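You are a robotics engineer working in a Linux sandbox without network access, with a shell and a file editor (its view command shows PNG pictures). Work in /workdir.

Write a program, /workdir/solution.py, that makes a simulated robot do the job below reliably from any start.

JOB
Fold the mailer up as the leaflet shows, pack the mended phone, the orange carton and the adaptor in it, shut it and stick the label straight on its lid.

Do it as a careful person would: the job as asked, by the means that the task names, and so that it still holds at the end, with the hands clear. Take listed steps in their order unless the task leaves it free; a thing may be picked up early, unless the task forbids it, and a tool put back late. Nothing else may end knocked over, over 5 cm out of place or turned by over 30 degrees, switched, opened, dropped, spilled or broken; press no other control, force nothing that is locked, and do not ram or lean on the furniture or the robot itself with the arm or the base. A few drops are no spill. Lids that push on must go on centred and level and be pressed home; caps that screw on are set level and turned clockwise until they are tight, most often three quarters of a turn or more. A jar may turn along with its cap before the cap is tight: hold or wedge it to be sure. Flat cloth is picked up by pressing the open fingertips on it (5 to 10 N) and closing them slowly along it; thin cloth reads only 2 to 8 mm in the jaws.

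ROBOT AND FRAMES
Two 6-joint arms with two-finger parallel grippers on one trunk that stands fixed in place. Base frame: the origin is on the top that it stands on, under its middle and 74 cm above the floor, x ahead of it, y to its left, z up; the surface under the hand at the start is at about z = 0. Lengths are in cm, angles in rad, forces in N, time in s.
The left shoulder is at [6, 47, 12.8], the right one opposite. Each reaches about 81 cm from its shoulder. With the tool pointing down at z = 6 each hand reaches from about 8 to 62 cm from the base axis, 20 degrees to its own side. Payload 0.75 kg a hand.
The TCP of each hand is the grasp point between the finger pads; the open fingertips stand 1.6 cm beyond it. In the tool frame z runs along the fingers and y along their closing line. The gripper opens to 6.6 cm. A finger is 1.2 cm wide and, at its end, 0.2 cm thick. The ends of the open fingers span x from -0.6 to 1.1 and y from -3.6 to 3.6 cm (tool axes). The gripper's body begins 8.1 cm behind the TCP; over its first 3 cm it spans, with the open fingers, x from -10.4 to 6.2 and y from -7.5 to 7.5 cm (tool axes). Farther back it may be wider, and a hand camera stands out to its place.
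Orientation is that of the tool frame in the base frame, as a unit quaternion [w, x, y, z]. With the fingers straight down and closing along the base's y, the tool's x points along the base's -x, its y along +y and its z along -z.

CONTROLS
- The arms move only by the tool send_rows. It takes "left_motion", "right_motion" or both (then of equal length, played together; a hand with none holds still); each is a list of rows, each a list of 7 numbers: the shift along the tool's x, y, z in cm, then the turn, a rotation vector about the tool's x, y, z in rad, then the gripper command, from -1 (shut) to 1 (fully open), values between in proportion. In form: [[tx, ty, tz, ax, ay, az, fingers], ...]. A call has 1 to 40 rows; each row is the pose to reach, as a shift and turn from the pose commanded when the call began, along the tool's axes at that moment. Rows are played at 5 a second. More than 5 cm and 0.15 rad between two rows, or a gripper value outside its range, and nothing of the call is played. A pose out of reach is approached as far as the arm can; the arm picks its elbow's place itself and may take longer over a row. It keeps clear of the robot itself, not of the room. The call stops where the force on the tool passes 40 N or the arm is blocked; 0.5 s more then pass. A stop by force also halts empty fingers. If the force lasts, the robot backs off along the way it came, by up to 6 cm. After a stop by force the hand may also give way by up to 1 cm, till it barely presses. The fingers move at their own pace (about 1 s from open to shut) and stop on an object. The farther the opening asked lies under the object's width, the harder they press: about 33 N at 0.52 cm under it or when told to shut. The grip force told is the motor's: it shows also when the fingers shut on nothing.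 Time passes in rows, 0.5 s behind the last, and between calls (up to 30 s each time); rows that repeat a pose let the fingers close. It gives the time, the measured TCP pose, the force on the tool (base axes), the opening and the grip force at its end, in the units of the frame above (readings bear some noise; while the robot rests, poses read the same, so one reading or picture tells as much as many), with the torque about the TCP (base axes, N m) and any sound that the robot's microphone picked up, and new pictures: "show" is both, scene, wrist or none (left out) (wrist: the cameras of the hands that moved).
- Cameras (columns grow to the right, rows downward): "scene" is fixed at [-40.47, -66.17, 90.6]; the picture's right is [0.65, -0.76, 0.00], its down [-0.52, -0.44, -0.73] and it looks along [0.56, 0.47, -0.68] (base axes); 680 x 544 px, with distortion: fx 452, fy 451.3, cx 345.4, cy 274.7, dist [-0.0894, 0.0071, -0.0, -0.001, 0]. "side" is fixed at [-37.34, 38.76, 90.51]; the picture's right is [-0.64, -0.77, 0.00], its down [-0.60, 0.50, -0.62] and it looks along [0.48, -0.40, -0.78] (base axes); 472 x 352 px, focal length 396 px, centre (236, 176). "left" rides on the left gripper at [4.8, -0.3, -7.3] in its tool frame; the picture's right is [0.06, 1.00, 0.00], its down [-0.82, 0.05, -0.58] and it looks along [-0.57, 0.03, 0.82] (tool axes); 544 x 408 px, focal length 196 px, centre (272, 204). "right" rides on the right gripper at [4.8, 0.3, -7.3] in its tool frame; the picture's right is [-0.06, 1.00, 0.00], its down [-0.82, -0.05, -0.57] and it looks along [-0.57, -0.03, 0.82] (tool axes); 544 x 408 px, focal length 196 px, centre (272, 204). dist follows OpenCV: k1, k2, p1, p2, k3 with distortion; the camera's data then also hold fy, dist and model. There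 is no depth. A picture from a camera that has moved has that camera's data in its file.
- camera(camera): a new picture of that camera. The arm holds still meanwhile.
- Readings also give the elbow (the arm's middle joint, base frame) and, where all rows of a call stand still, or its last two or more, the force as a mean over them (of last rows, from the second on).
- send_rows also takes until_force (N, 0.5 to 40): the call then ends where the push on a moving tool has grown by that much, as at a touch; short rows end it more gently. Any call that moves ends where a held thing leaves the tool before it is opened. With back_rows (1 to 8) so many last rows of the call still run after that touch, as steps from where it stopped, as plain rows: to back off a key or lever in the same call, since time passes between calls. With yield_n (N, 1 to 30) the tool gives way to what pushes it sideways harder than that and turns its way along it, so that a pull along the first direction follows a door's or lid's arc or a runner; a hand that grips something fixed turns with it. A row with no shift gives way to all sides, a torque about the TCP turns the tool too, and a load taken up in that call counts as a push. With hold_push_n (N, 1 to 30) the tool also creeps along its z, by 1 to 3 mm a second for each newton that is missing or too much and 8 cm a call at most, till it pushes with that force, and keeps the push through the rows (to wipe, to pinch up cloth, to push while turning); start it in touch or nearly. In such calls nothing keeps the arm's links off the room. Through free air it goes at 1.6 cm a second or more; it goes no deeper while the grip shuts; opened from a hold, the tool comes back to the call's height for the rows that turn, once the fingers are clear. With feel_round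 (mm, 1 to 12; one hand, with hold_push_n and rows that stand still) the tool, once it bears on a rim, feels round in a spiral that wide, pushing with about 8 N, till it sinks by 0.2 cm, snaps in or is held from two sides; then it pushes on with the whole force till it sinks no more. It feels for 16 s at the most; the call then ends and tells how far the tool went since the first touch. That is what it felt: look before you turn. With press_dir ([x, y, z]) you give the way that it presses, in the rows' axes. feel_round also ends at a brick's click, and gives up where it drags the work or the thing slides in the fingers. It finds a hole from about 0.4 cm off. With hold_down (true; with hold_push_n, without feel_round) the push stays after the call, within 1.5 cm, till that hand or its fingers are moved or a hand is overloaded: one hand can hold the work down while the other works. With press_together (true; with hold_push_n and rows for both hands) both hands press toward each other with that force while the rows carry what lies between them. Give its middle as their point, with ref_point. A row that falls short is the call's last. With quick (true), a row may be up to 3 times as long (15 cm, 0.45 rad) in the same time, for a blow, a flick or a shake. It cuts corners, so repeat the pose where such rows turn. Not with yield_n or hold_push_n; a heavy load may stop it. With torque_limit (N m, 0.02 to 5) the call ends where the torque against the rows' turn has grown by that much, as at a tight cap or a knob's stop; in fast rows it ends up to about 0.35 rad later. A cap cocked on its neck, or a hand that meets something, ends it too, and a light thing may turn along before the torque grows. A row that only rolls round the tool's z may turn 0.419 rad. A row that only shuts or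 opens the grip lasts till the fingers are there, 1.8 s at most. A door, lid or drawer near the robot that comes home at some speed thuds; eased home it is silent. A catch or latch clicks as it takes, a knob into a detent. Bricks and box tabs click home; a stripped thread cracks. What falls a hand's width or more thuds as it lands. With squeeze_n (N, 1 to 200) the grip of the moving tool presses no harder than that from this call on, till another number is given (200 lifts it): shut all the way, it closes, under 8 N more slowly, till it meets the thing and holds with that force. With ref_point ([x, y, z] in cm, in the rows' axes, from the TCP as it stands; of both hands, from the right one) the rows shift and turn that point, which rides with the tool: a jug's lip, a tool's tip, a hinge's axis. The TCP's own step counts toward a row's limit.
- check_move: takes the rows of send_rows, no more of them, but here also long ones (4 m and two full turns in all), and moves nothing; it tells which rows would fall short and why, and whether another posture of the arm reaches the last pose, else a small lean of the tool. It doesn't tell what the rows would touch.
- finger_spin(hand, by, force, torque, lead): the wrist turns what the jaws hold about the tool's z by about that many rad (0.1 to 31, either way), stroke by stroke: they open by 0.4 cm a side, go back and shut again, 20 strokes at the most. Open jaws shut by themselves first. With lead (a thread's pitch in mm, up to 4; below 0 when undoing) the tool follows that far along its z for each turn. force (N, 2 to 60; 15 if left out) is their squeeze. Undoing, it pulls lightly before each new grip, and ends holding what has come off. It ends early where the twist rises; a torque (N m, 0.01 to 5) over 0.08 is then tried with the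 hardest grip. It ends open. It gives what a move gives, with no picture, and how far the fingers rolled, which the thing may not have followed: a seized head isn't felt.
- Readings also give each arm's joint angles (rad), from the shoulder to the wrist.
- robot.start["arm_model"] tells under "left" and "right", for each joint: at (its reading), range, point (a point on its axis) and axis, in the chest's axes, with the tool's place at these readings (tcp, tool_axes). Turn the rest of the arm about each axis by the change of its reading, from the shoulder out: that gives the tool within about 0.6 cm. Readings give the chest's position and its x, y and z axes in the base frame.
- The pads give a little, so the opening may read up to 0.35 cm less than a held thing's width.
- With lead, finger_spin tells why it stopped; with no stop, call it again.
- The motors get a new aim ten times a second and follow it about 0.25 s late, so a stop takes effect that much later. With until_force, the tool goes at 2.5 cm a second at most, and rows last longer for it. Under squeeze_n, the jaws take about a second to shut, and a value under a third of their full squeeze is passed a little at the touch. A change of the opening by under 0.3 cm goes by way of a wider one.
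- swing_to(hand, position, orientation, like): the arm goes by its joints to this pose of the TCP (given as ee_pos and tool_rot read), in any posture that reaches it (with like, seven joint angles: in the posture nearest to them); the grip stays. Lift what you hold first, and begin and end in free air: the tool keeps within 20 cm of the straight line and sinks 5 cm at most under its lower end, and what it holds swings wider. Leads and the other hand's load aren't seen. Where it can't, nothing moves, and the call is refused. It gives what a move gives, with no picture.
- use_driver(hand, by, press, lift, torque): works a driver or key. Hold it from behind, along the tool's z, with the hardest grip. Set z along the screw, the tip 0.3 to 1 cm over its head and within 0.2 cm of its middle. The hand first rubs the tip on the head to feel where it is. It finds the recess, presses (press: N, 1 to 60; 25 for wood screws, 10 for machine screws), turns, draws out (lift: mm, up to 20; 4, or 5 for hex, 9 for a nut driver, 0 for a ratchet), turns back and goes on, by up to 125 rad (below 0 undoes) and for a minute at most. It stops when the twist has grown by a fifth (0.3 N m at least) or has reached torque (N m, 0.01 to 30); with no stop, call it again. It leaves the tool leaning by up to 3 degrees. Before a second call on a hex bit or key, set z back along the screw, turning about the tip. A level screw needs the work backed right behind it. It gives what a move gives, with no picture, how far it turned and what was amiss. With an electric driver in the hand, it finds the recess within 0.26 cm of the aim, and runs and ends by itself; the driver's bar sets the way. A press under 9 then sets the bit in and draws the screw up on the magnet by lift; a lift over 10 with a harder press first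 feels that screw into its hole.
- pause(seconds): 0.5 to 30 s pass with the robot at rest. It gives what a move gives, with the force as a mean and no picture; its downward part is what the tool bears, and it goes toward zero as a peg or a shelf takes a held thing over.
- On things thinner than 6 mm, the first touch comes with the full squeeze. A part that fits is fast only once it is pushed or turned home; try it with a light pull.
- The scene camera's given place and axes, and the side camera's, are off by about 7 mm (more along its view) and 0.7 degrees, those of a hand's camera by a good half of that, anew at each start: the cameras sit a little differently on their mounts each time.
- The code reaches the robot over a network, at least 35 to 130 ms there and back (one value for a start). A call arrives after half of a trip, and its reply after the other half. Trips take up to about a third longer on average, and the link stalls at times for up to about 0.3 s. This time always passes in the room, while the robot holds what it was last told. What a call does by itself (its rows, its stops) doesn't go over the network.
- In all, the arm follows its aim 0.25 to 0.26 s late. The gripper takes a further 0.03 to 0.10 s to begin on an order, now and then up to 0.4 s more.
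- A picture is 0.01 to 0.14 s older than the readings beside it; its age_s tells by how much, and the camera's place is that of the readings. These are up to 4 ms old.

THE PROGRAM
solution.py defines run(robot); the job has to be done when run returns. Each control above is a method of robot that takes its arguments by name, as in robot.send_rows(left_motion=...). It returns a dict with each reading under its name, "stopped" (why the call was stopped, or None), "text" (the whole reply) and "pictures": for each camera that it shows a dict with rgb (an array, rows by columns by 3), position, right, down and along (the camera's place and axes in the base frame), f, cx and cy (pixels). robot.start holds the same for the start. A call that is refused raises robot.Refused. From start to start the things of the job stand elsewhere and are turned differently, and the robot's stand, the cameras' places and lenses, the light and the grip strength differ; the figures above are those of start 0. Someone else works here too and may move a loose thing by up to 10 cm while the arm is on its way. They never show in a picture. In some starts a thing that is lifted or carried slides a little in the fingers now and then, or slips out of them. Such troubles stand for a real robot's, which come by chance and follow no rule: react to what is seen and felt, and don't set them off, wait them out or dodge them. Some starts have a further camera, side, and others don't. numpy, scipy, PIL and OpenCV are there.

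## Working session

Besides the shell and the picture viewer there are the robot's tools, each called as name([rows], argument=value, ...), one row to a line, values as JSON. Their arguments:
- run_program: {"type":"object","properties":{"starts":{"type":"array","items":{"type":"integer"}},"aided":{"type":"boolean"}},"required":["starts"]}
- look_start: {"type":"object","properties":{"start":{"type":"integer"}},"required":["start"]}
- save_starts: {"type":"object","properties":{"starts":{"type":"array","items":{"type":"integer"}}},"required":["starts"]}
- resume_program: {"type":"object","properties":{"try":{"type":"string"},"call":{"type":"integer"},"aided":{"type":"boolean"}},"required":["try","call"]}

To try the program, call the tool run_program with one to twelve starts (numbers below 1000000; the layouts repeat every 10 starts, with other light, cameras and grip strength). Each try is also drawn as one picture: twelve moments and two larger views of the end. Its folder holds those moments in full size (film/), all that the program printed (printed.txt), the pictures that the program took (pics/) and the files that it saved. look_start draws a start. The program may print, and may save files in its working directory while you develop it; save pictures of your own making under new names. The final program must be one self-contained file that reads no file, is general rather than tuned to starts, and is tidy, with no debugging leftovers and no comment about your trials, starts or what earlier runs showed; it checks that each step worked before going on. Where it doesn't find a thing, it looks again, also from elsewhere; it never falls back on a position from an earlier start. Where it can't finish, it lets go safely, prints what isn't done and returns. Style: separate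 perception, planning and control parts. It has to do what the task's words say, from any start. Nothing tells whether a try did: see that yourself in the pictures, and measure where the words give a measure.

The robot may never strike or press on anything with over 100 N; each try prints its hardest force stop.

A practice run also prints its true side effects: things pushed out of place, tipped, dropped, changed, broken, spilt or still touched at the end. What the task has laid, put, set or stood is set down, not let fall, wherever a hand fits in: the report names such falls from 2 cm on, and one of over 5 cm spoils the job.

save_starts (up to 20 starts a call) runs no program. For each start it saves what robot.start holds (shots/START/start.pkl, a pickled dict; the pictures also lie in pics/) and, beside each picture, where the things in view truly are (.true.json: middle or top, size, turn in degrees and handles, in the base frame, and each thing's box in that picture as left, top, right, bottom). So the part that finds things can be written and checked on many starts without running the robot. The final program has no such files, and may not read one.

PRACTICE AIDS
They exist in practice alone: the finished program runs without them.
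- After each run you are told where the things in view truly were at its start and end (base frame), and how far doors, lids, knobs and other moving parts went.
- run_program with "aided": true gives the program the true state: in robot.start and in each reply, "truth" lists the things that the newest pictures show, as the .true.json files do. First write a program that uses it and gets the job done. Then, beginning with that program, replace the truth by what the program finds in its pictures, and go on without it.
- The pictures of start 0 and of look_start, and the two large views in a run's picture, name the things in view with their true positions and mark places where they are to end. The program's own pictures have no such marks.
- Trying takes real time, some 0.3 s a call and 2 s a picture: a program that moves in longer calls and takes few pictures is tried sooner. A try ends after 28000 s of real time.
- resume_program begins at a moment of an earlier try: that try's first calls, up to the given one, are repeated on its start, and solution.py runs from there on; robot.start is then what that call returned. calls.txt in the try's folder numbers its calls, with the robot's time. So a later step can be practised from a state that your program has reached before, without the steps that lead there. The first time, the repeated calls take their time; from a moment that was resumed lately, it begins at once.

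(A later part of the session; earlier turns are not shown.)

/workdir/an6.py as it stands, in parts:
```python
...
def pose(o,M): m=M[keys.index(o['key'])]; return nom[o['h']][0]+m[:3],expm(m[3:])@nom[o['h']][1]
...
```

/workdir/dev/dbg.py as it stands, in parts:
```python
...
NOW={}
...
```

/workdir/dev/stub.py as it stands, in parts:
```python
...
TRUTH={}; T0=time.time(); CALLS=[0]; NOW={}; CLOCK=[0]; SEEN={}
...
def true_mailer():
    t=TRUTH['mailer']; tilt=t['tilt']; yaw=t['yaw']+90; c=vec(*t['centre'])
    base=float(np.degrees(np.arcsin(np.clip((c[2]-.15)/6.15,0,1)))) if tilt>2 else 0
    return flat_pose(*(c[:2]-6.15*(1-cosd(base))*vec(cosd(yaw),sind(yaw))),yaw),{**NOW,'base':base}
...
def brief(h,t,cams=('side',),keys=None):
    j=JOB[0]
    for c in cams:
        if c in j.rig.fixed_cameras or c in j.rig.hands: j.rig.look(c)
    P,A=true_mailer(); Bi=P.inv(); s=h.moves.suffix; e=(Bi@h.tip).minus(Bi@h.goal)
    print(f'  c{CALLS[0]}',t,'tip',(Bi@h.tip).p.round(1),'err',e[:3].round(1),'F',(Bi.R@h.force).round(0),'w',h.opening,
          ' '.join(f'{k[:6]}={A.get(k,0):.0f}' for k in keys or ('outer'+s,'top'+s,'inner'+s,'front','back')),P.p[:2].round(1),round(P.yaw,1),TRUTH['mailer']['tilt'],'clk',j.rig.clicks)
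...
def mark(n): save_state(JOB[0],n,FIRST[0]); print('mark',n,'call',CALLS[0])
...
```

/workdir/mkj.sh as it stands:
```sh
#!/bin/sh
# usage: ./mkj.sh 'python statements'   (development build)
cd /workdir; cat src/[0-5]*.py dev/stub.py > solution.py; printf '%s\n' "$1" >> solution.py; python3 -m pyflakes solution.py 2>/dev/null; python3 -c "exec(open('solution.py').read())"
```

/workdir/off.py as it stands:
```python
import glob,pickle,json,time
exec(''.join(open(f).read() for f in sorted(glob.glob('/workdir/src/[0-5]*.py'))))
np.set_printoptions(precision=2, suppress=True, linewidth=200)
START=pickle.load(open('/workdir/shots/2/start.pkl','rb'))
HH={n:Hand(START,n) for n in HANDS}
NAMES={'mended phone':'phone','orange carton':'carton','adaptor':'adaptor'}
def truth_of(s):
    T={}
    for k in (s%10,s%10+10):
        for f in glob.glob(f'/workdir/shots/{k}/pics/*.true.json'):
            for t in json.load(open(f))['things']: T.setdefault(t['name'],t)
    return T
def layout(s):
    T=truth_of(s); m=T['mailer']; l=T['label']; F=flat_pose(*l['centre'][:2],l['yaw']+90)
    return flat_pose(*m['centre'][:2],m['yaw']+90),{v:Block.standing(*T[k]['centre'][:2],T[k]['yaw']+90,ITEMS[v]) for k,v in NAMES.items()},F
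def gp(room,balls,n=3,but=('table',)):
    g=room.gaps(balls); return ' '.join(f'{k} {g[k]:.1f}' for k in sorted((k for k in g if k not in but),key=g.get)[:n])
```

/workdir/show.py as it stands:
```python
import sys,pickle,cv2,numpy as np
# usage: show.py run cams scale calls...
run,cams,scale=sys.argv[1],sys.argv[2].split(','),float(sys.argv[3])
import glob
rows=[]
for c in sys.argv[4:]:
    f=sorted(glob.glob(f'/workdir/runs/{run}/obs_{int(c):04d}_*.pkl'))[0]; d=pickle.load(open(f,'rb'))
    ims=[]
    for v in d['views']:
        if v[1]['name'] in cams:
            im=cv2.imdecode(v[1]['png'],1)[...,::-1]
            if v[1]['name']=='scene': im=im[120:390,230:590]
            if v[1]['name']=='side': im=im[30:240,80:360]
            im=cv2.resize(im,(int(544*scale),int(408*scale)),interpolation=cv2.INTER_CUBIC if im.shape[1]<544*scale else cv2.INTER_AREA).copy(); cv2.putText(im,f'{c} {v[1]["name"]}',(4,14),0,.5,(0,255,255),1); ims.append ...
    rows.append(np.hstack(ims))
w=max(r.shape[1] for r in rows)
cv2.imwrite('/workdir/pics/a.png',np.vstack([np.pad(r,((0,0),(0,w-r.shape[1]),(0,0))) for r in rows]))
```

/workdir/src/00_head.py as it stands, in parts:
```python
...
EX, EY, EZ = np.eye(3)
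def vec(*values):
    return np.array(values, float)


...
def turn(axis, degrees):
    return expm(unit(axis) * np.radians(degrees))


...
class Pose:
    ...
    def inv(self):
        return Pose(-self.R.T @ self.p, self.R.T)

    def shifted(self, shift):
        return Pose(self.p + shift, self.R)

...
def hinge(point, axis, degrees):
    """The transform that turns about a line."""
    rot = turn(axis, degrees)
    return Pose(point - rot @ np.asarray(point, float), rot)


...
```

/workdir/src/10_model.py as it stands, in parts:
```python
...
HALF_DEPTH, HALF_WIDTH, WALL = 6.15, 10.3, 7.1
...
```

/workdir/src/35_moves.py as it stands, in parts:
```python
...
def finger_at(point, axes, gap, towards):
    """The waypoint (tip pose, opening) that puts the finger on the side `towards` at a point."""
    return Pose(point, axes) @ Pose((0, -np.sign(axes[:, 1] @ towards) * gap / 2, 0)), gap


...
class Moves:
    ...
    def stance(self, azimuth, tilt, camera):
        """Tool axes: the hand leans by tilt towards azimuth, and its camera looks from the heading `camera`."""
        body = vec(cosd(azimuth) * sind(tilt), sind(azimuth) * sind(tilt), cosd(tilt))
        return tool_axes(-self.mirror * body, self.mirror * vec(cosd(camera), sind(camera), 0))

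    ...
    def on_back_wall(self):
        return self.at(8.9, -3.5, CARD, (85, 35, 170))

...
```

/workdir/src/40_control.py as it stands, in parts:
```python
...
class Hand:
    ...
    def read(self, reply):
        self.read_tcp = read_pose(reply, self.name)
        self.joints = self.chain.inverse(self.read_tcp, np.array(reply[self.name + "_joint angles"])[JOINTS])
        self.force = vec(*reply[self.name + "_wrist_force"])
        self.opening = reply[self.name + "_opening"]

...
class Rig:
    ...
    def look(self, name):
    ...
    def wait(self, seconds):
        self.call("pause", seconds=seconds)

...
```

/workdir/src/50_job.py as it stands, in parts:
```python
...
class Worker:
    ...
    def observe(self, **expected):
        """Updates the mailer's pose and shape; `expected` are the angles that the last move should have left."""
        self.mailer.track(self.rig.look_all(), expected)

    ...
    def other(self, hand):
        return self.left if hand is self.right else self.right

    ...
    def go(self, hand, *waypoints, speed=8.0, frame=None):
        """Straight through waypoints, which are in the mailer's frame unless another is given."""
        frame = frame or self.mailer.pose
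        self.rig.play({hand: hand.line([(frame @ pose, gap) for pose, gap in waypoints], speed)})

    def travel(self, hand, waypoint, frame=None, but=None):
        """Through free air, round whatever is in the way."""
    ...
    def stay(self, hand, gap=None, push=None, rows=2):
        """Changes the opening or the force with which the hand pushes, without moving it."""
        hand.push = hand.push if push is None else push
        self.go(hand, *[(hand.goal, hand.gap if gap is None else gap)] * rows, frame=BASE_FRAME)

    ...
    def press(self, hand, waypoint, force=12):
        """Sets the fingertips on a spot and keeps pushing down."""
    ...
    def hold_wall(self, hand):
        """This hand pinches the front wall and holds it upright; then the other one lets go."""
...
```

run_program(starts=[5,2,8], aided=true)

```text
start 5: the program ran to its end; ended at 170 s after 128 calls; force stops 0; side effects: none; picture: runs/089_start5/film.png
truly, at the start (base frame, cm): mailer middle [16.9, -6.4, 0.2], turned -104.0 degrees; mended phone middle [6.3, 23.5, 0.8], turned -69.0 degrees; mailer inside top [17.2, -6.5, 0.3], turned -104.0 degrees; orange carton middle [23.7, 32.3, 0.8], turned -108.0 degrees; adaptor middle [29.1, 22.3, 1.1], turned -113.0 degrees; label middle [26.9, -36.3, 7.5], turned -99.0 degrees; mailer lid middle [35.5, -11.1, 0.2], turned to -0.0 degrees (shut 90.0, open 0.0); mailer back wall middle [26.3, -8.8, 0.2], turned to -0.0 degrees (shut 90.0, open 0.0); mailer left lid wing middle [38.4, 0.5, 0.2], turned to 0.0 degrees (shut 90.0, open 0.0); mailer tuck flap middle [44.4, -13.3, 0.2], turned to -0.0 degrees (shut 90.0, open 0.0); mailer left back ear middle [29.2, 3.6, 0.2], turned to 0.0 degrees (shut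 90.0, open 0.0); mailer right lid wing middle [32.7, -22.6, 0.2], turned to 0.0 degrees (shut 90.0, open 0.0); mailer right back ear middle [23.1, -21.1, 0.2], turned to 0.0 degrees (shut 90.0, open 0.0); mailer left outer wall middle [20.2, 7.0, 0.2], turned to 0.0 degrees (shut 90.0, open 0.0); mailer left inner wall middle [22.0, 14.5, 0.2], turned to 0.0 degrees (shut 90.0, open 0.0); mailer left wall top middle [21.1, 10.8, 0.2], turned to 0.0 degrees (shut 90.0, open 0.0)
truly, at the end (base frame, cm): mailer middle [24.9, -3.3, 0.2], turned -91.0 degrees; mended phone middle [6.3, 23.5, 0.8], turned -69.0 degrees; mailer inside top [25.3, -3.3, 0.3], turned -91.0 degrees; orange carton middle [23.7, 32.3, 0.8], turned -108.0 degrees; adaptor middle [32.3, 37.8, 1.1], turned -110.0 degrees; label middle [26.9, -36.3, 7.5], turned -99.0 degrees; label feeder middle [30.7, -36.9, 3.8], turned -99.0 degrees; mailer right inner wall middle [24.7, -24.9, 0.2], turned to 0.0 degrees (shut 90.0, open 0.0); mailer right wall top middle [24.8, -21.1, 0.2], turned to -0.0 degrees (shut 90.0, open 0.0); mailer left inner wall middle [25.1, 18.3, 0.2], turned to 0.0 degrees (shut 90.0, open 0.0); mailer right outer wall middle [24.8, -17.2, 0.2], turned to 0.1 degrees (shut 90.0, open 0.0); mailer left wall top middle [25.1, 14.5, 0.2], turned to -0.0 degrees (shut 90.0, open 0.0); mailer right back ear middle [34.4, -16.1, 0.2], turned to 0.1 degrees (shut 90.0, open 0.0); mailer right front ear middle [15.3, -16.0, 0.2], turned to -0.0 degrees (shut 90.0, open 0.0); mailer left outer wall middle [25.1, 10.6, 0.2], turned to 0.0 degrees (shut 90.0, open 0.0); leaflet middle [50.6, -46.7, 13.3], turned -93.0 degrees
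truly, parts that move: mailer lid turns from 90 (shut) to 0 (open) degrees: -0 at the start, -0 to 0.1 on the way, 0.1 at the end; mailer back wall turns from 90 (shut) to 0 (open) degrees: -0 at the start, -0 to 0.2 on the way, 0.1 at the end; mailer left lid wing turns from 90 (shut) to 0 (open) degrees: 0 at the start, 0 to 0 on the way, 0 at the end; mailer tuck flap turns from 90 (shut) to 0 (open) degrees: -0 at the start, -0 to -0 on the way, -0 at the end; mailer left back ear turns from 90 (shut) to 0 (open) degrees: 0 at the start, 0 to 0.1 on the way, 0.1 at the end; mailer right lid wing turns from 90 (shut) to 0 (open) degrees: 0 at the start, 0 to 0.1 on the way, 0.1 at the end; mailer right back ear turns from 90 (shut) to 0 (open) degrees: 0 at the start, 0 to 0.1 on the way, 0.1 at the end; mailer left outer wall turns from 90 (shut) to 0 (open) degrees: 0 at the start, 0 to 0 on the way, 0 at the end
## 0 find the mailer and the th c0 0s
## 1 bring the mailer to its pl c38 51s
  c54 [16.9 -6.4] -14 t0  
  c62 [25.  -3.4] -1 t0  
## 2 lift the front edge c62 87s
  c71 [25.  -3.4] -1 t0  
  c85 [25.  -3.4] -1 t0  
lift the front edge: not yet as it should be.
  c95 [25.  -3.4] -1 t0  
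  c104 [24.9 -3.4] -1 t0  
  c118 [24.9 -3.3] -1 t0  
lift the front edge: not yet as it should be.
  c128 [24.9 -3.3] -1 t0  
GIVEN UP 2 tries did not do it
mended phone [-19.1  26.5   0.8] -68 0 [0.0, 1.6]; orange carton [-1.8 35.6  0.8] 73 0 [0.0, 1.6]; adaptor [ 6.7 41.2  1.1] 71 0 [0.0, 2.1]; label [  2.6 -33.    7.5] 82 0 [7.4, 7.6];

start 2: the program ran to its end; ended at 580 s after 434 calls; force stops 1, the hardest at 40 N; side effects: none; picture: runs/089_start2/film.png
truly, at the start (base frame, cm): mailer middle [19.9, -4.8, 0.2], turned -102.0 degrees; mended phone middle [6.2, 21.9, 0.8], turned -108.0 degrees; mailer inside top [20.3, -4.9, 0.3], turned -102.0 degrees; orange carton middle [6.2, 33.3, 0.8], turned -110.0 degrees; adaptor middle [27.7, 23.9, 1.1], turned -108.0 degrees; label middle [24.0, -46.6, 7.5], turned -78.0 degrees; mailer lid middle [38.7, -8.9, 0.2], turned to -0.0 degrees (shut 90.0, open 0.0); mailer back wall middle [29.4, -6.9, 0.2], turned to -0.0 degrees (shut 90.0, open 0.0); mailer right lid wing middle [36.2, -20.5, 0.2], turned to 0.0 degrees (shut 90.0, open 0.0); mailer right back ear middle [26.6, -19.3, 0.2], turned to 0.0 degrees (shut 90.0, open 0.0); mailer tuck flap middle [47.7, -10.9, 0.2], turned to -0.0 degrees (shut 90.0, open 0.0); mailer left lid wing middle [41.3, 2.6, 0.2], turned to 0.0 degrees (shut 90.0, open 0.0); mailer left inner wall middle [24.6, 16.3, 0.2], turned to 0.0 degrees (shut 90.0, open 0.0); mailer right outer wall middle [17.0, -18.4, 0.2], turned to 0.0 degrees (shut 90.0, open 0.0); mailer left back ear middle [32.0, 5.6, 0.2], turned to 0.0 degrees (shut 90.0, open 0.0); mailer left wall top middle [23.7, 12.5, 0.2], turned to 0.0 degrees (shut 90.0, open 0.0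)
truly, at the end (base frame, cm): mailer middle [28.1, 2.3, 0.2], turned -91.0 degrees; mended phone middle [4.8, 17.0, 0.8], turned -107.0 degrees; mailer inside top [28.5, 2.3, 0.3], turned -91.0 degrees; orange carton middle [6.2, 33.3, 0.8], turned -110.0 degrees; adaptor middle [30.2, 34.1, 1.1], turned -120.0 degrees; label middle [24.0, -46.6, 7.5], turned -78.0 degrees; mailer left lid wing middle [33.1, 11.1, 13.5], turned to 97.3 degrees (shut 90.0, open 0.0); mailer left wall top middle [28.2, 12.3, 7.3], turned to 85.6 degrees (shut 90.0, open 0.0); mailer right lid wing middle [32.9, -6.6, 13.5], turned to 97.0 degrees (shut 90.0, open 0.0); label feeder middle [27.7, -45.8, 3.8], turned -78.0 degrees; mailer tuck flap middle [34.0, 2.2, 21.4], turned to 50.1 degrees (shut 90.0, open 0.0); mailer right wall top middle [28.0, -7.7, 7.3], turned to 86.1 degrees (shut 90.0, open 0.0); mailer left outer wall middle [28.2, 12.6, 3.7], turned to 89.6 degrees (shut 90.0, open 0.0); mailer left inner wall middle [28.2, 11.9, 3.8], turned to 93.8 degrees (shut 90.0, open 0.0); mailer right outer wall middle [28.0, -8.1, 3.7], turned to 89.6 degrees (shut 90.0, open 0.0); mailer lid middle [35.6, 2.2, 13.2], turned to 0.1 degrees (shut 90.0, open 0.0)
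truly, parts that move: mailer lid turns from 90 (shut) to 0 (open) degrees: -0 at the start, -12.3 to 38.1 on the way, 0.1 at the end; mailer back wall turns from 90 (shut) to 0 (open) degrees: -0 at the start, -0 to 137.3 on the way, 84 at the end; mailer right lid wing turns from 90 (shut) to 0 (open) degrees: 0 at the start, 0 to 172 on the way, 97 at the end; mailer right back ear turns from 90 (shut) to 0 (open) degrees: 0 at the start, -100.8 to 170.6 on the way, 89.5 at the end; mailer tuck flap turns from 90 (shut) to 0 (open) degrees: -0 at the start, -0 to 98.8 on the way, 50.1 at the end; mailer left lid wing turns from 90 (shut) to 0 (open) degrees: 0 at the start, 0 to 172 on the way, 97.3 at the end; mailer left inner wall turns from 90 (shut) to 0 (open) degrees: 0 at the start, 0 to 109.4 on the way, 93.8 at the end; mailer right outer wall turns from 90 (shut) to 0 (open) degrees: 0 at the start, -1.3 to 90.3 on the way, 89.6 at the end
c144 [27.5 -2.8] 5 t0 back=66 front=76 
## 6 prop the back wall c144 190s
  c154 [27.5 -2.8] 4 t0 front=87 
  c159 [25.7 -3. ] 1 t1  
  c165 [25.5 -2.7] 0 t0  
  c174 [25.7 -2.7] 0 t0 back=82 backearR=-57 
## 7 turn the left back ear in c174 235s
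  c190 [25.8 -2.7] 0 t0 backearL=59 
  c199 [25.8 -2.8] 1 t1 backearL=96 
## 8 turn the left front ear in c199 276s
  c209 [25.9 -3. ] 0 t1 frontearL=90 
## 9 roll the left side over c209 292s
  c220 [25.4 -4.7] 0 t1 back=79 backearR=-60 innerL=4 topL=4 outerL=5 
  c225 [25.4 -4.8] 0 t0 back=84 front=92 
  c232 [25.4 -4.8] 1 t0 innerL=11 topL=48 outerL=90 front=88 
  c237 [26.  -5.2] -3 t0 innerL=58 backearL=90 topL=92 
   >> call 242 heard: click, click
  c249 [26.4 -5.7] -5 t0 innerL=92 topL=87 front=86 
## 10 bring the mailer to its pl c249 329s
  c262 [26.3 -5.6] -5 t0  
  c267 [23.6  4.8] -1 t1  
## 11 turn the right back ear in c267 350s
  c277 [23.5  5. ] -1 t0 backearR=52 
  c286 [23.6  5. ] -2 t0 backearR=95 
## 12 turn the right front ear i c286 382s
  c296 [23.5  5.1] -2 t0 frontearR=89 
## 13 roll the right side over c296 398s
  c307 [23.7  5.2] -2 t1 outerR=4 topR=3 innerR=3 
  c312 [23.6  5.3] -3 t0  
  c319 [23.4  5.4] -4 t0 outerR=90 topR=45 innerR=10 
  c324 [23.7  5.5] -3 t0 backearR=89 topR=91 innerR=56 
   >> call 329 heard: click, click
  c336 [23.8  5.7] -2 t0 topR=88 innerR=91 
## 14 fold the right wing c336 434s
   >> call 339 the left wrist leant on something, up to 9 N | stopped in row 31 (right hand): the force o
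fold the right wing: a move ended early: stopped in row 31 (right hand): the force on the tool passed its limit at 40 N (the readings are from after the stop); the commanded pose is now the measured one.
  c347 [23.64  5.7 ] -4 t5 lid=17 wingR=3 tuck=15 base=8 
  c357 [24.23  5.91] -4 t5 lid=-3 wingR=98 
## 15 fold the left wing c357 476s
  c373 [24.7  5.2] -5 t0 tuck=10 wingL=98 
## 16 fold the tuck flap c373 508s
  c379 [24.5  5.1] -4 t0  
  c387 [25.3  4.7] -5 t0 lid=-7 tuck=50 
## 17 bring the mailer to its pl c387 528s
  c394 [25.5  4.8] -5 t1  
  c399 [27.97  2.4 ] 0 t3 base=12 
## 18 pack the phone c399 536s
pack the phone: the phone is not in the fingers.
  c417 [28.1  2.3] -1 t0  
pack the phone: the phone is not in the fingers.
  c434 [28.1  2.3] -1 t0  
GIVEN UP 2 tries did not do it
mended phone [-23.6  14.3   0.8] 74 0 [0.0, 1.6]; orange carton [-22.4  30.6   0.8] 71 0 [0.0, 1.6]; adaptor [ 1.5 31.8  1.1] 61 0 [0.0, 2.1]; label [ -3.2 -49.    7.5] -77 0 [7.4, 7.6];

start 8: the program ran to its end; ended at 23 s after 32 calls; force stops 0; side effects: none; picture: runs/089_start8/film.png
truly, at the start (base frame, cm): mailer middle [17.7, -13.5, 0.2], turned -56.0 degrees; mended phone middle [4.7, 22.7, 0.8], turned -65.0 degrees; mailer inside top [18.0, -13.2, 0.3], turned -56.0 degrees; orange carton middle [19.8, 30.6, 0.8], turned -80.0 degrees; adaptor middle [25.9, 20.4, 1.1], turned -87.0 degrees; label middle [23.8, -50.4, 7.5], turned -77.0 degrees; mailer left lid wing middle [27.0, 7.2, 0.2], turned to 0.0 degrees (shut 90.0, open 0.0); mailer tuck flap middle [41.2, 2.5, 0.2], turned to -0.0 degrees (shut 90.0, open 0.0); mailer lid middle [33.6, -2.7, 0.2], turned to -0.0 degrees (shut 90.0, open 0.0); mailer left back ear middle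 [18.4, 2.5, 0.2], turned to 0.0 degrees (shut 90.0, open 0.0); mailer back wall middle [25.7, -8.0, 0.2], turned to -0.0 degrees (shut 90.0, open 0.0); mailer right back ear middle [32.8, -18.7, 0.2], turned to 0.0 degrees (shut 90.0, open 0.0); mailer right outer wall middle [25.5, -25.0, 0.2], turned to 0.0 degrees (shut 90.0, open 0.0); mailer right wall top middle [27.7, -28.2, 0.2], turned to 0.0 degrees (shut 90.0, open 0.0); mailer right lid wing middle [40.3, -12.5, 0.2], turned to 0.0 degrees (shut 90.0, open 0.0); mailer right inner wall middle [29.8, -31.4, 0.2], turned to 0.0 degrees (shut 90.0, open 0.0)
truly, at the end (base frame, cm): mailer middle [17.7, -13.5, 0.2], turned -56.0 degrees; mended phone middle [4.7, 22.7, 0.8], turned -65.0 degrees; mailer inside top [18.0, -13.2, 0.3], turned -56.0 degrees; orange carton middle [19.8, 30.6, 0.8], turned -80.0 degrees; adaptor middle [25.9, 20.4, 1.1], turned -87.0 degrees; label middle [23.8, -50.4, 7.5], turned -77.0 degrees; mailer right wall top middle [27.7, -28.2, 0.2], turned to 0.0 degrees (shut 90.0, open 0.0); mailer right inner wall middle [29.8, -31.4, 0.2], turned to 0.0 degrees (shut 90.0, open 0.0); mailer right outer wall middle [25.5, -25.0, 0.2], turned to 0.0 degrees (shut 90.0, open 0.0); mailer right front ear middle [16.9, -29.4, 0.2], turned to -0.0 degrees (shut 90.0, open 0.0); mailer right back ear middle [32.8, -18.7, 0.2], turned to 0.0 degrees (shut 90.0, open 0.0); label feeder middle [27.5, -49.5, 3.8], turned -77.0 degrees; mailer front wall middle [9.7, -18.9, 0.2], turned to 0.0 degrees (shut 90.0, open 0.0); leaflet middle [48.8, -48.6, 13.3], turned -83.0 degrees; mailer back wall middle [25.7, -8.0, 0.2], turned to -0.0 degrees (shut 90.0, open 0.0); mailer right lid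 wing middle [40.3, -12.5, 0.2], turned to 0.0 degrees (shut 90.0, open 0.0)
truly, parts that move: mailer left lid wing turns from 90 (shut) to 0 (open) degrees: 0 at the start, 0 to 0 on the way, 0 at the end; mailer tuck flap turns from 90 (shut) to 0 (open) degrees: -0 at the start, -0 to -0 on the way, -0 at the end; mailer lid turns from 90 (shut) to 0 (open) degrees: -0 at the start, -0 to -0 on the way, -0 at the end; mailer left back ear turns from 90 (shut) to 0 (open) degrees: 0 at the start, 0 to 0 on the way, 0 at the end; mailer back wall turns from 90 (shut) to 0 (open) degrees: -0 at the start, -0 to -0 on the way, -0 at the end; mailer right back ear turns from 90 (shut) to 0 (open) degrees: 0 at the start, 0 to 0 on the way, 0 at the end; mailer right outer wall turns from 90 (shut) to 0 (open) degrees: 0 at the start, 0 to 0 on the way, 0 at the end; mailer right wall top turns from 90 (shut) to 0 (open) degrees: 0 at the start, 0 to 0 on the way, 0 at the end
## 0 find the mailer and the th c0 0s
find the mailer and the things: the left hand cannot reach [22. -6. 20.].
find the mailer and the things: the left hand cannot reach [22. -6. 20.].
GIVEN UP 2 tries did not do it
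```

```bash
cd /workdir && head -20 runs/076_start5/printed.txt; sed -n 60,90p runs/089_start5/calls.txt | cut -c1-200; python3 show.py 089_start5 side,left,right 0.9 71 85; cp pics/a.png pics/b.png; python3 show.py 089_start2 scene,side,left,right 0.8 336 347 417
```

```text
## 0 find the mailer and the th c0 0s
## 1 bring the mailer to its pl c38 52s
  c54 [16.9 -6.4] -14 t0  
  c62 [25.  -3.5] 0 t0  
## 2 lift the front edge c62 87s
  c71 [25.  -3.4] 0 t0  
  c85 [24.95 -3.3 ] -1 t13 back=13 base=13 
## 3 crease the front wall c85 120s
  c98 [24.9 -3.3] -1 t0 front=27 
## 4 fold the back wall c98 134s
  c104 [24.93 -3.3 ] -1 t14 base=14 
  c112 [24.9 -3.3] -1 t0  
  c121 [24.8 -3.4] -1 t0 back=72 wingL=7 
## 5 fold the front wall c121 161s
  c127 [24.8 -3.4] -1 t0  
  c135 [24.8 -3.4] -1 t0  
  c144 [26.7 -3.4] 3 t0 back=68 front=70 
## 6 prop the back wall c144 187s
  c153 [26.5 -3.5] 1 t0 front=84 
  c161 [26.3 -3.6] 0 t0 back=92 backearR=-55 
60 86.8 s camera
61 86.9 s camera
62 87.0 s camera
63 93.5 s send_rows
64 94.3 s send_rows
65 95.5 s send_rows
66 96.4 s send_rows
67 100.5 s send_rows
68 100.6 s camera
69 100.7 s camera
70 100.8 s camera
71 100.8 s camera
72 102.0 s send_rows
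73 103.0 s send_rows
74 104.8 s send_rows
75 107.3 s send_rows
76 109.2 s send_rows
77 110.4 s send_rows
78 111.4 s send_rows
79 113.2 s send_rows
80 117.1 s send_rows
81 119.7 s send_rows
82 119.8 s camera
83 119.8 s camera
84 119.9 s camera
85 120.0 s camera
86 121.0 s send_rows
87 122.3 s send_rows
88 125.2 s send_rows
89 126.3 s send_rows
90 127.7 s send_rows
```

View /workdir/pics/b.png

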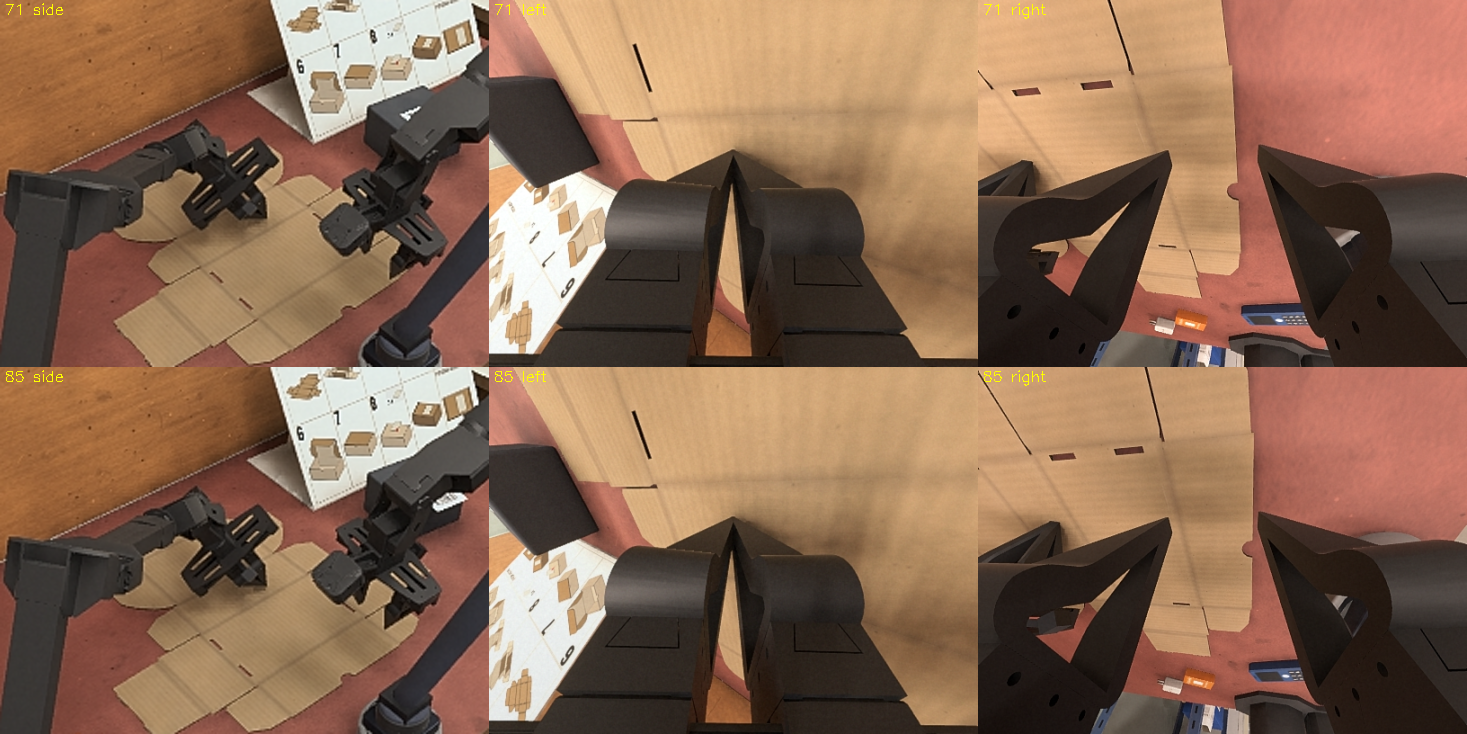

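View /workdir/pics/a.png

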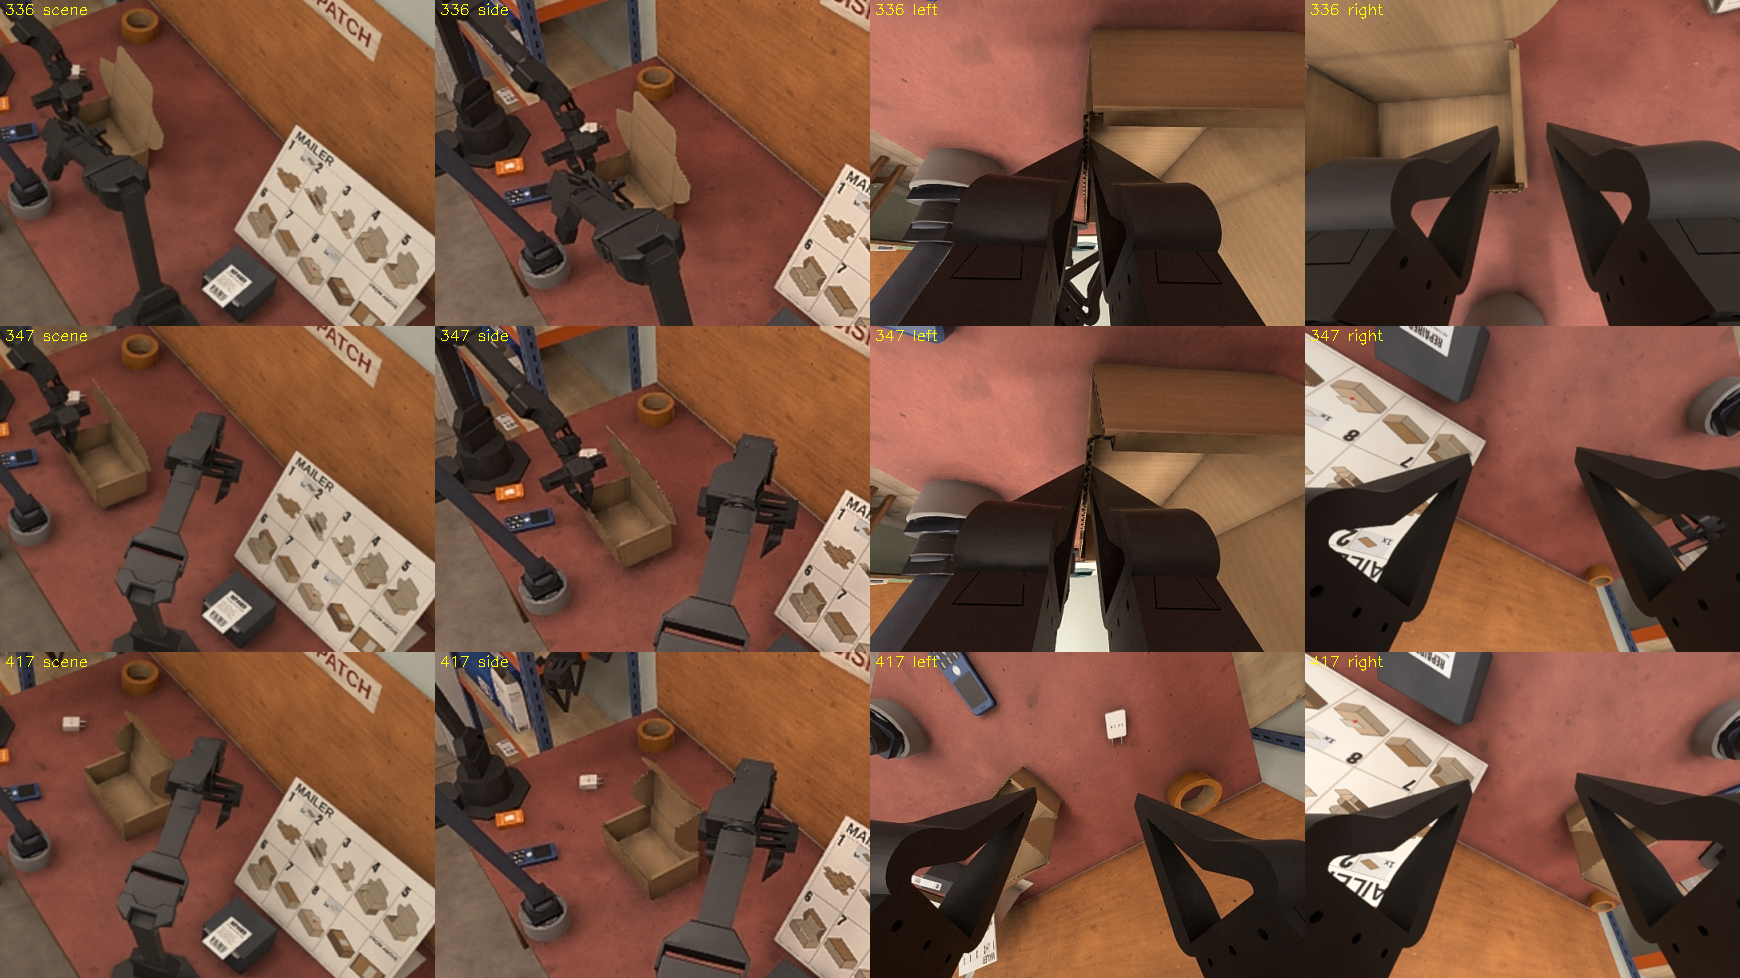

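```bash
cd /workdir && cat > dev/x1.py <<'E'
def EXP(self):
        hand, edge = self.right, self.right.moves.before_edge
        self.press(self.left, self.left.moves.on_back_wall())
        self.travel(hand, edge(1.5, 4))
        self.observe(); mark(51)
        def offset():
            u, _, z = (self.mailer.pose.inv() @ hand.tip).p - edge(0, 0)[0].p
            return -u, z
        def b(t): self.rig.look('side'); print(t,np.round(offset(),2),'F',(self.mailer.pose.R.T@hand.force).round(0),'w',hand.opening,'back',NOW['back'],'tilt',TRUTH['mailer']['tilt'],true_mailer()[0].p[:2])
        for top in (30,):
            self.go(hand, edge(1.5, 4), edge(0.9, 0.7), speed=15); b('above')
            self.go(hand, edge(0.9, -0.4), speed=3); b('floor')
            floor = offset()[1]
            self.go(hand, edge(-1.45, floor - 0.1), speed=2); b('touch'); self.observe()
            touch = offset()[0]
            for angle in range(6, top + 1, 6):
                self.go(hand, edge(touch - (1.8 if angle < 32 else 0.7), floor, angle), speed=10); b(angle)
E
./mkj.sh "RESUME='089_start5/state_02.pkl'
$(cat dev/x1.py)"; python3 - <<'E'
exec(open('/workdir/off.py').read())
exec(open('/workdir/dev/stub.py').read().split('JOB=[None]')[0])
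for r in ('076_start5','089_start5','076_start2','089_start2'):
    d=pickle.load(open(sorted(glob.glob(f'/workdir/runs/{r}/obs_*track.pkl'))[1],'rb'))
    print(r,(d['values']['right']*np.r_[[1000]*6,1,1,1,1000,1000,1,1,1,1000,1000,1000]).round(2))
E
```

```text
076_start5 [ -5.17   4.83  -6.22  60.28 -28.31 -21.3   -0.08  -0.25  -0.19  -0.97  -5.93   0.06   0.54  -0.26   0.5   -1.17   2.35]
089_start5 [ -4.07   5.58  -8.19  59.88 -26.97 -21.29  -0.09  -0.24  -0.2   -0.78  -5.17   0.07   0.54  -0.26   0.86  -1.34   2.18]
076_start2 [ 6.6   6.33  0.91 -9.54  9.94 -6.25  0.01  0.17 -0.04  1.99 -4.43 -0.32 -0.03 -0.27  0.38 -7.34  0.33]
089_start2 [  7.57   2.88  -0.26 -10.92   9.73  -8.57   0.01   0.16  -0.04  -1.33  -0.91  -0.31  -0.04  -0.27   0.27  -7.97   0.54]
```

resume_program(try="089_start5", call=62, aided=true)

```text
start 5: the program ran to its end; ended at 110 s after 29 calls; force stops 0; side effects: send box back is still touched; picture: runs/090_start5/film.png
truly, at the start (base frame, cm): mailer middle [16.9, -6.4, 0.2], turned -104.0 degrees; mended phone middle [6.3, 23.5, 0.8], turned -69.0 degrees; mailer inside top [17.2, -6.5, 0.3], turned -104.0 degrees; orange carton middle [23.7, 32.3, 0.8], turned -108.0 degrees; adaptor middle [29.1, 22.3, 1.1], turned -113.0 degrees; label middle [26.9, -36.3, 7.5], turned -99.0 degrees; mailer lid middle [35.5, -11.1, 0.2], turned to -0.0 degrees (shut 90.0, open 0.0); mailer back wall middle [26.3, -8.8, 0.2], turned to -0.0 degrees (shut 90.0, open 0.0); mailer left lid wing middle [38.4, 0.5, 0.2], turned to 0.0 degrees (shut 90.0, open 0.0); mailer tuck flap middle [44.4, -13.3, 0.2], turned to -0.0 degrees (shut 90.0, open 0.0); mailer left back ear middle [29.2, 3.6, 0.2], turned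 to 0.0 degrees (shut 90.0, open 0.0); mailer right lid wing middle [32.7, -22.6, 0.2], turned to 0.0 degrees (shut 90.0, open 0.0); mailer right back ear middle [23.1, -21.1, 0.2], turned to 0.0 degrees (shut 90.0, open 0.0); mailer left outer wall middle [20.2, 7.0, 0.2], turned to 0.0 degrees (shut 90.0, open 0.0); mailer left inner wall middle [22.0, 14.5, 0.2], turned to 0.0 degrees (shut 90.0, open 0.0); mailer left wall top middle [21.1, 10.8, 0.2], turned to 0.0 degrees (shut 90.0, open 0.0)
truly, at the end (base frame, cm): mailer middle [25.0, -3.4, 0.2], turned -91.0 degrees; mended phone middle [6.3, 23.5, 0.8], turned -69.0 degrees; mailer inside top [25.4, -3.4, 0.3], turned -91.0 degrees; orange carton middle [23.7, 32.3, 0.8], turned -108.0 degrees; adaptor middle [32.3, 37.8, 1.1], turned -110.0 degrees; label middle [26.9, -36.3, 7.5], turned -99.0 degrees; mailer back wall middle [34.7, -3.5, 0.2], turned to 0.2 degrees (shut 90.0, open 0.0); mailer right back ear middle [34.4, -16.2, 0.2], turned to 0.1 degrees (shut 90.0, open 0.0); mailer lid middle [44.2, -3.6, 0.2], turned to 0.1 degrees (shut 90.0, open 0.0); mailer front wall middle [15.3, -3.3, 0.2], turned to -0.5 degrees (shut 90.0, open 0.0); mailer right front ear middle [15.3, -16.1, 0.2], turned to -0.1 degrees (shut 90.0, open 0.0); mailer right lid wing middle [44.1, -15.4, 0.2], turned to 0.1 degrees (shut 90.0, open 0.0); mailer right outer wall middle [24.8, -17.3, 0.2], turned to 0.0 degrees (shut 90.0, open 0.0); mailer left back ear middle [34.6, 9.3, 0.2], turned to 0.1 degrees (shut 90.0, open 0.0); mailer right wall top middle [24.8, -21.2, 0.2], turned to 0.0 degrees (shut 90.0, open 0.0); mailer left lid wing middle [44.3, 8.3, 0.2], turned to 0.0 degrees (shut 90.0, open 0.0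)
truly, parts that move: mailer lid turns from 90 (shut) to 0 (open) degrees: -0 at the start, -0 to 0.1 on the way, 0.1 at the end; mailer back wall turns from 90 (shut) to 0 (open) degrees: -0 at the start, -0 to 10.3 on the way, 0.2 at the end; mailer left lid wing turns from 90 (shut) to 0 (open) degrees: 0 at the start, 0 to 0 on the way, 0 at the end; mailer tuck flap turns from 90 (shut) to 0 (open) degrees: -0 at the start, -0 to -0 on the way, -0 at the end; mailer left back ear turns from 90 (shut) to 0 (open) degrees: 0 at the start, 0 to 0.1 on the way, 0.1 at the end; mailer right lid wing turns from 90 (shut) to 0 (open) degrees: 0 at the start, 0 to 0.1 on the way, 0.1 at the end; mailer right back ear turns from 90 (shut) to 0 (open) degrees: 0 at the start, 0 to 0.1 on the way, 0.1 at the end; mailer left outer wall turns from 90 (shut) to 0 (open) degrees: 0 at the start, 0 to 0 on the way, 0 at the end
  c71 [25.  -3.4] -1 t0  
mark 51 call 71
above [1.   0.82] F [-0.  1.  5.] w 4.99 back 0.0 tilt 0 [25.  -3.4]
floor [ 0.96 -0.25] F [-1.  2.  9.] w 4.99 back 0.0 tilt 0 [25.  -3.4]
touch [-0.12 -0.26] F [ -7. -11.   4.] w 5.11 back 0.0 tilt 0 [25.  -3.4]
  c81 [25.  -3.4] -1 t0  
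6 [-0.25  1.73] F [-8. -0. -8.] w 5.11 back 5.3 tilt 5 [24.98 -3.4 ]
12 [-0.54  3.71] F [-8.  0. -7.] w 5.11 back 10.3 tilt 10 [25.01 -3.4 ]
18 [-2.94  5.83] F [ 1.  1. -6.] w 4.99 back 0.2 tilt 0 [25.  -3.4]
24 [-3.58  7.77] F [-0.  1. -7.] w 4.99 back 0.2 tilt 0 [25.  -3.4]
30 [-4.43  9.57] F [-0.  2. -6.] w 4.99 back 0.2 tilt 0 [25.  -3.4]
```

```bash
cd /workdir && cat > dev/x1.py <<'E'
def EXP(self):
        hand = self.right
        def offset():
            u, _, z = (self.mailer.pose.inv() @ hand.tip).p - edge(0, 0)[0].p
            return -u, z
        def b(): self.rig.look('side'); return f"{NOW['back']:.1f}/{NOW['front']:.1f}(F{(self.mailer.pose.R.T@hand.force)[0]:.0f})"
        self.stay(self.left,push=-18*EZ)
        for pre,lean,top in ((1.8,8,13),(2.8,8,13),(1.8,-3,13),(2.8,-3,13),(3.6,8,13),(1.8,8,13)):
            def edge(distance,z,base_angle=0):
                e = hinge(vec(HALF_DEPTH, 0, 0), EY, base_angle) @ vec(-13.25, -6, 0)
                return finger_at(e + (-distance, 0, z), turn(EY,0)@hand.moves.stance(180, lean, 90), 5 if lean>0 else 3, -EX)
            if lean<0:
                def edge(distance,z,base_angle=0):
                    e = hinge(vec(HALF_DEPTH, 0, 0), EY, base_angle) @ vec(-13.25, -6, 0)
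                    return finger_at(e + (-distance, 0, z), hand.moves.stance(180, lean, 90), 0, -EX)[0].shifted(-.23*EX),0
            self.go(hand, edge(1.5, 4), edge(0.9, 0.7), speed=15)
            self.go(hand, edge(0.9, -0.4), speed=3)
            floor = offset()[1]
            self.go(hand, edge(0.35-pre, floor - 0.1), speed=2)
            touch = offset()[0]; out=[b()]
            self.go(hand, *[edge(touch - pre, floor, angle) for angle in (top/2,top)], speed=20); out.append(b())
            for k in range(3): self.rig.wait(.7); out.append(b())
            self.go(hand, edge(2,floor,top),speed=15); out.append(b())
            print(pre,lean,'floor',round(floor,2),'touch',round(touch,2),*out,true_mailer()[0].p[:2]); self.mailer.pose=true_mailer()[0]
E
./mkj.sh "RESUME='090_start5/state_51.pkl'
$(cat dev/x1.py)"
```

```text
(no output)
```

resume_program(try="090_start5", call=71, aided=true)

```text
start 5: the program ran to its end; ended at 166 s after 85 calls; force stops 0; side effects: send box back is still touched; picture: runs/091_start5/film.png
truly, at the start (base frame, cm): mailer middle [16.9, -6.4, 0.2], turned -104.0 degrees; mended phone middle [6.3, 23.5, 0.8], turned -69.0 degrees; mailer inside top [17.2, -6.5, 0.3], turned -104.0 degrees; orange carton middle [23.7, 32.3, 0.8], turned -108.0 degrees; adaptor middle [29.1, 22.3, 1.1], turned -113.0 degrees; label middle [26.9, -36.3, 7.5], turned -99.0 degrees; mailer lid middle [35.5, -11.1, 0.2], turned to -0.0 degrees (shut 90.0, open 0.0); mailer back wall middle [26.3, -8.8, 0.2], turned to -0.0 degrees (shut 90.0, open 0.0); mailer left lid wing middle [38.4, 0.5, 0.2], turned to 0.0 degrees (shut 90.0, open 0.0); mailer tuck flap middle [44.4, -13.3, 0.2], turned to -0.0 degrees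 (shut 90.0, open 0.0); mailer left back ear middle [29.2, 3.6, 0.2], turned to 0.0 degrees (shut 90.0, open 0.0); mailer right lid wing middle [32.7, -22.6, 0.2], turned to 0.0 degrees (shut 90.0, open 0.0); mailer right back ear middle [23.1, -21.1, 0.2], turned to 0.0 degrees (shut 90.0, open 0.0); mailer left outer wall middle [20.2, 7.0, 0.2], turned to 0.0 degrees (shut 90.0, open 0.0); mailer left inner wall middle [22.0, 14.5, 0.2], turned to 0.0 degrees (shut 90.0, open 0.0); mailer left wall top middle [21.1, 10.8, 0.2], turned to 0.0 degrees (shut 90.0, open 0.0)
truly, at the end (base frame, cm): mailer middle [25.0, -3.1, 0.2], turned -91.0 degrees; mended phone middle [6.3, 23.5, 0.8], turned -69.0 degrees; mailer inside top [25.4, -3.1, 0.3], turned -91.0 degrees; orange carton middle [23.7, 32.3, 0.8], turned -108.0 degrees; adaptor middle [32.3, 37.8, 1.1], turned -110.0 degrees; label middle [26.9, -36.3, 7.5], turned -99.0 degrees; mailer back wall middle [34.7, -3.3, 0.2], turned to 0.2 degrees (shut 90.0, open 0.0); mailer front wall middle [15.3, -3.0, 0.2], turned to 0.0 degrees (shut 90.0, open 0.0); mailer right front ear middle [15.2, -15.7, 0.2], turned to 0.1 degrees (shut 90.0, open 0.0); mailer right back ear middle [34.4, -16.0, 0.2], turned to 0.3 degrees (shut 90.0, open 0.0); mailer lid middle [44.3, -3.4, 0.2], turned to 0.1 degrees (shut 90.0, open 0.0); mailer right lid wing middle [44.1, -15.3, 0.2], turned to 0.2 degrees (shut 90.0, open 0.0); mailer right outer wall middle [24.8, -17.0, 0.2], turned to 0.2 degrees (shut 90.0, open 0.0); mailer left back ear middle [34.8, 9.5, 0.2], turned to 0.1 degrees (shut 90.0, open 0.0); mailer right wall top middle [24.7, -20.9, 0.2], turned to -0.1 degrees (shut 90.0, open 0.0); mailer left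 lid wing middle [44.5, 8.4, 0.2], turned to 0.0 degrees (shut 90.0, open 0.0)
truly, parts that move: mailer lid turns from 90 (shut) to 0 (open) degrees: -0 at the start, -0 to 0.1 on the way, 0.1 at the end; mailer back wall turns from 90 (shut) to 0 (open) degrees: -0 at the start, -0 to 11.7 on the way, 0.2 at the end; mailer left lid wing turns from 90 (shut) to 0 (open) degrees: 0 at the start, 0 to 0 on the way, 0 at the end; mailer tuck flap turns from 90 (shut) to 0 (open) degrees: -0 at the start, -0 to -0 on the way, -0 at the end; mailer left back ear turns from 90 (shut) to 0 (open) degrees: 0 at the start, 0 to 0.1 on the way, 0.1 at the end; mailer right lid wing turns from 90 (shut) to 0 (open) degrees: 0 at the start, 0 to 0.2 on the way, 0.2 at the end; mailer right back ear turns from 90 (shut) to 0 (open) degrees: 0 at the start, 0 to 0.3 on the way, 0.3 at the end; mailer left outer wall turns from 90 (shut) to 0 (open) degrees: 0 at the start, 0 to 0 on the way, 0 at the end
1.8 8 floor -0.25 touch -0.13 0.0/-0.1(F-7) 11.2/5.2(F-6) 11.4/5.2(F-6) 11.5/5.2(F-7) 11.6/5.2(F-7) 0.3/-0.1(F1) [24.9 -3.4]
2.8 8 floor -0.25 touch -0.26 0.1/-0.1(F-11) 10.8/6.2(F-12) 11.1/6.2(F-12) 11.2/6.3(F-12) 11.2/6.4(F-12) 0.3/-0.3(F1) [25.  -3.3]
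1.8 -3 floor -0.29 touch -0.08 0.3/-0.3(F-7) 11.1/5.6(F-8) 11.2/5.6(F-8) 11.3/5.7(F-9) 11.4/5.8(F-7) 0.1/0.0(F1) [25.  -3.2]
2.8 -3 floor -0.29 touch -0.03 0.1/0.0(F-12) 10.8/6.5(F-11) 10.9/6.6(F-12) 10.9/6.8(F-11) 11.0/6.9(F-11) 0.1/-0.2(F2) [25.  -3.2]
3.6 8 floor -0.26 touch -0.15 0.1/-0.2(F-15) 10.4/7.0(F-14) 10.8/7.1(F-13) 10.8/7.3(F-14) 10.9/7.4(F-13) 0.2/-0.0(F0) [25.  -3.1]
1.8 8 floor -0.27 touch -0.14 0.2/-0.0(F-7) 11.3/5.3(F-7) 11.4/5.3(F-7) 11.6/5.3(F-7) 11.7/5.3(F-6) 0.2/0.0(F1) [25.  -3.1]
```

```bash
cd /workdir && python3 - <<'E'
p='/workdir/src/50_job.py'; s=open(p).read()
s=s.replace("self.press(self.left, self.left.moves.on_back_wall())","self.press(self.left, self.left.moves.on_back_wall(), 18)")
s=s.replace('''            self.go(hand, edge(-1.45, floor - 0.1), speed=2)
            touch = offset()[0]
            self.go(hand, *[edge(touch - (1.8 if angle < 32 else 0.7), floor, angle) for angle in range(6, top + 1, 6)], speed=10)
''','''            self.go(hand, edge(-2, floor - 0.1), speed=2)
            touch = offset()[0]
            self.go(hand, *[edge(max(touch, -0.4) - 2.8 if angle < 32 else touch - 0.7, floor, angle)
                            for angle in range(6, top + 1, 6)], speed=11)
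''')
open(p,'w').write(s)
E
cat > dev/x1.py <<'E'
def EXP(self):
        hand=self.right
        name, wing = "wing" + hand.moves.suffix, hand.moves.behind_wing
        K=('back','lid','wingR','tuck'); C=('side',)
        self.hold_wall(self.other(hand))
        first = wing(self.angle(name) - 28, self.angle("lid") + self.angle("back") - 86)
        self.travel(hand, first); brief(hand,'first',C,K); self.observe()
        for a in (-10,10,30,50,70,90):
            self.go(hand,wing(a)); brief(hand,a,C,K)
            if a in (30,70): self.observe()
E
./mkj.sh "RESUME='089_start2/state_14.pkl'
$(cat dev/x1.py)"; sed -n 336,342p runs/089_start2/calls.txt; sed -n 399,434p runs/089_start2/calls.txt | tr '\n' ';'; ls runs/089_start2/ | grep item
```

```text
336 434.8 s camera
337 435.9 s send_rows
338 443.9 s send_rows
339 450.6 s send_rows
340 451.6 s send_rows
341 453.1 s send_rows
342 455.5 s send_rows
399 536.3 s camera;400 537.1 s send_rows;401 539.4 s send_rows;402 540.5 s send_rows;403 543.2 s send_rows;404 546.2 s send_rows;405 546.3 s camera;406 548.1 s send_rows;407 551.1 s send_rows;408 552.3 s send_rows;409 553.8 s send_rows;410 556.8 s send_rows;411 557.8 s send_rows;412 559.2 s send_rows;413 560.4 s send_rows;414 560.5 s camera;415 560.6 s camera;416 560.7 s camera;417 560.8 s camera;418 561.6 s send_rows;419 564.7 s send_rows;420 564.7 s camera;421 565.8 s send_rows;422 565.9 s camera;423 567.7 s send_rows;424 570.7 s send_rows;425 571.9 s send_rows;426 573.3 s send_rows;427 576.4 s send_rows;428 577.4 s send_rows;429 578.8 s send_rows;430 580.0 s send_rows;431 580.1 s camera;432 580.2 s camera;433 580.2 s camera;434 580.4 s camera;obs_0038_itemadaptor.pkl
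obs_0038_itemcarton.pkl
obs_0038_itemphone.pkl
obs_0040_itemadaptor.pkl
obs_0405_itemphone.pkl
obs_0420_itemphone.pkl
obs_0422_itemphone.pkl
```

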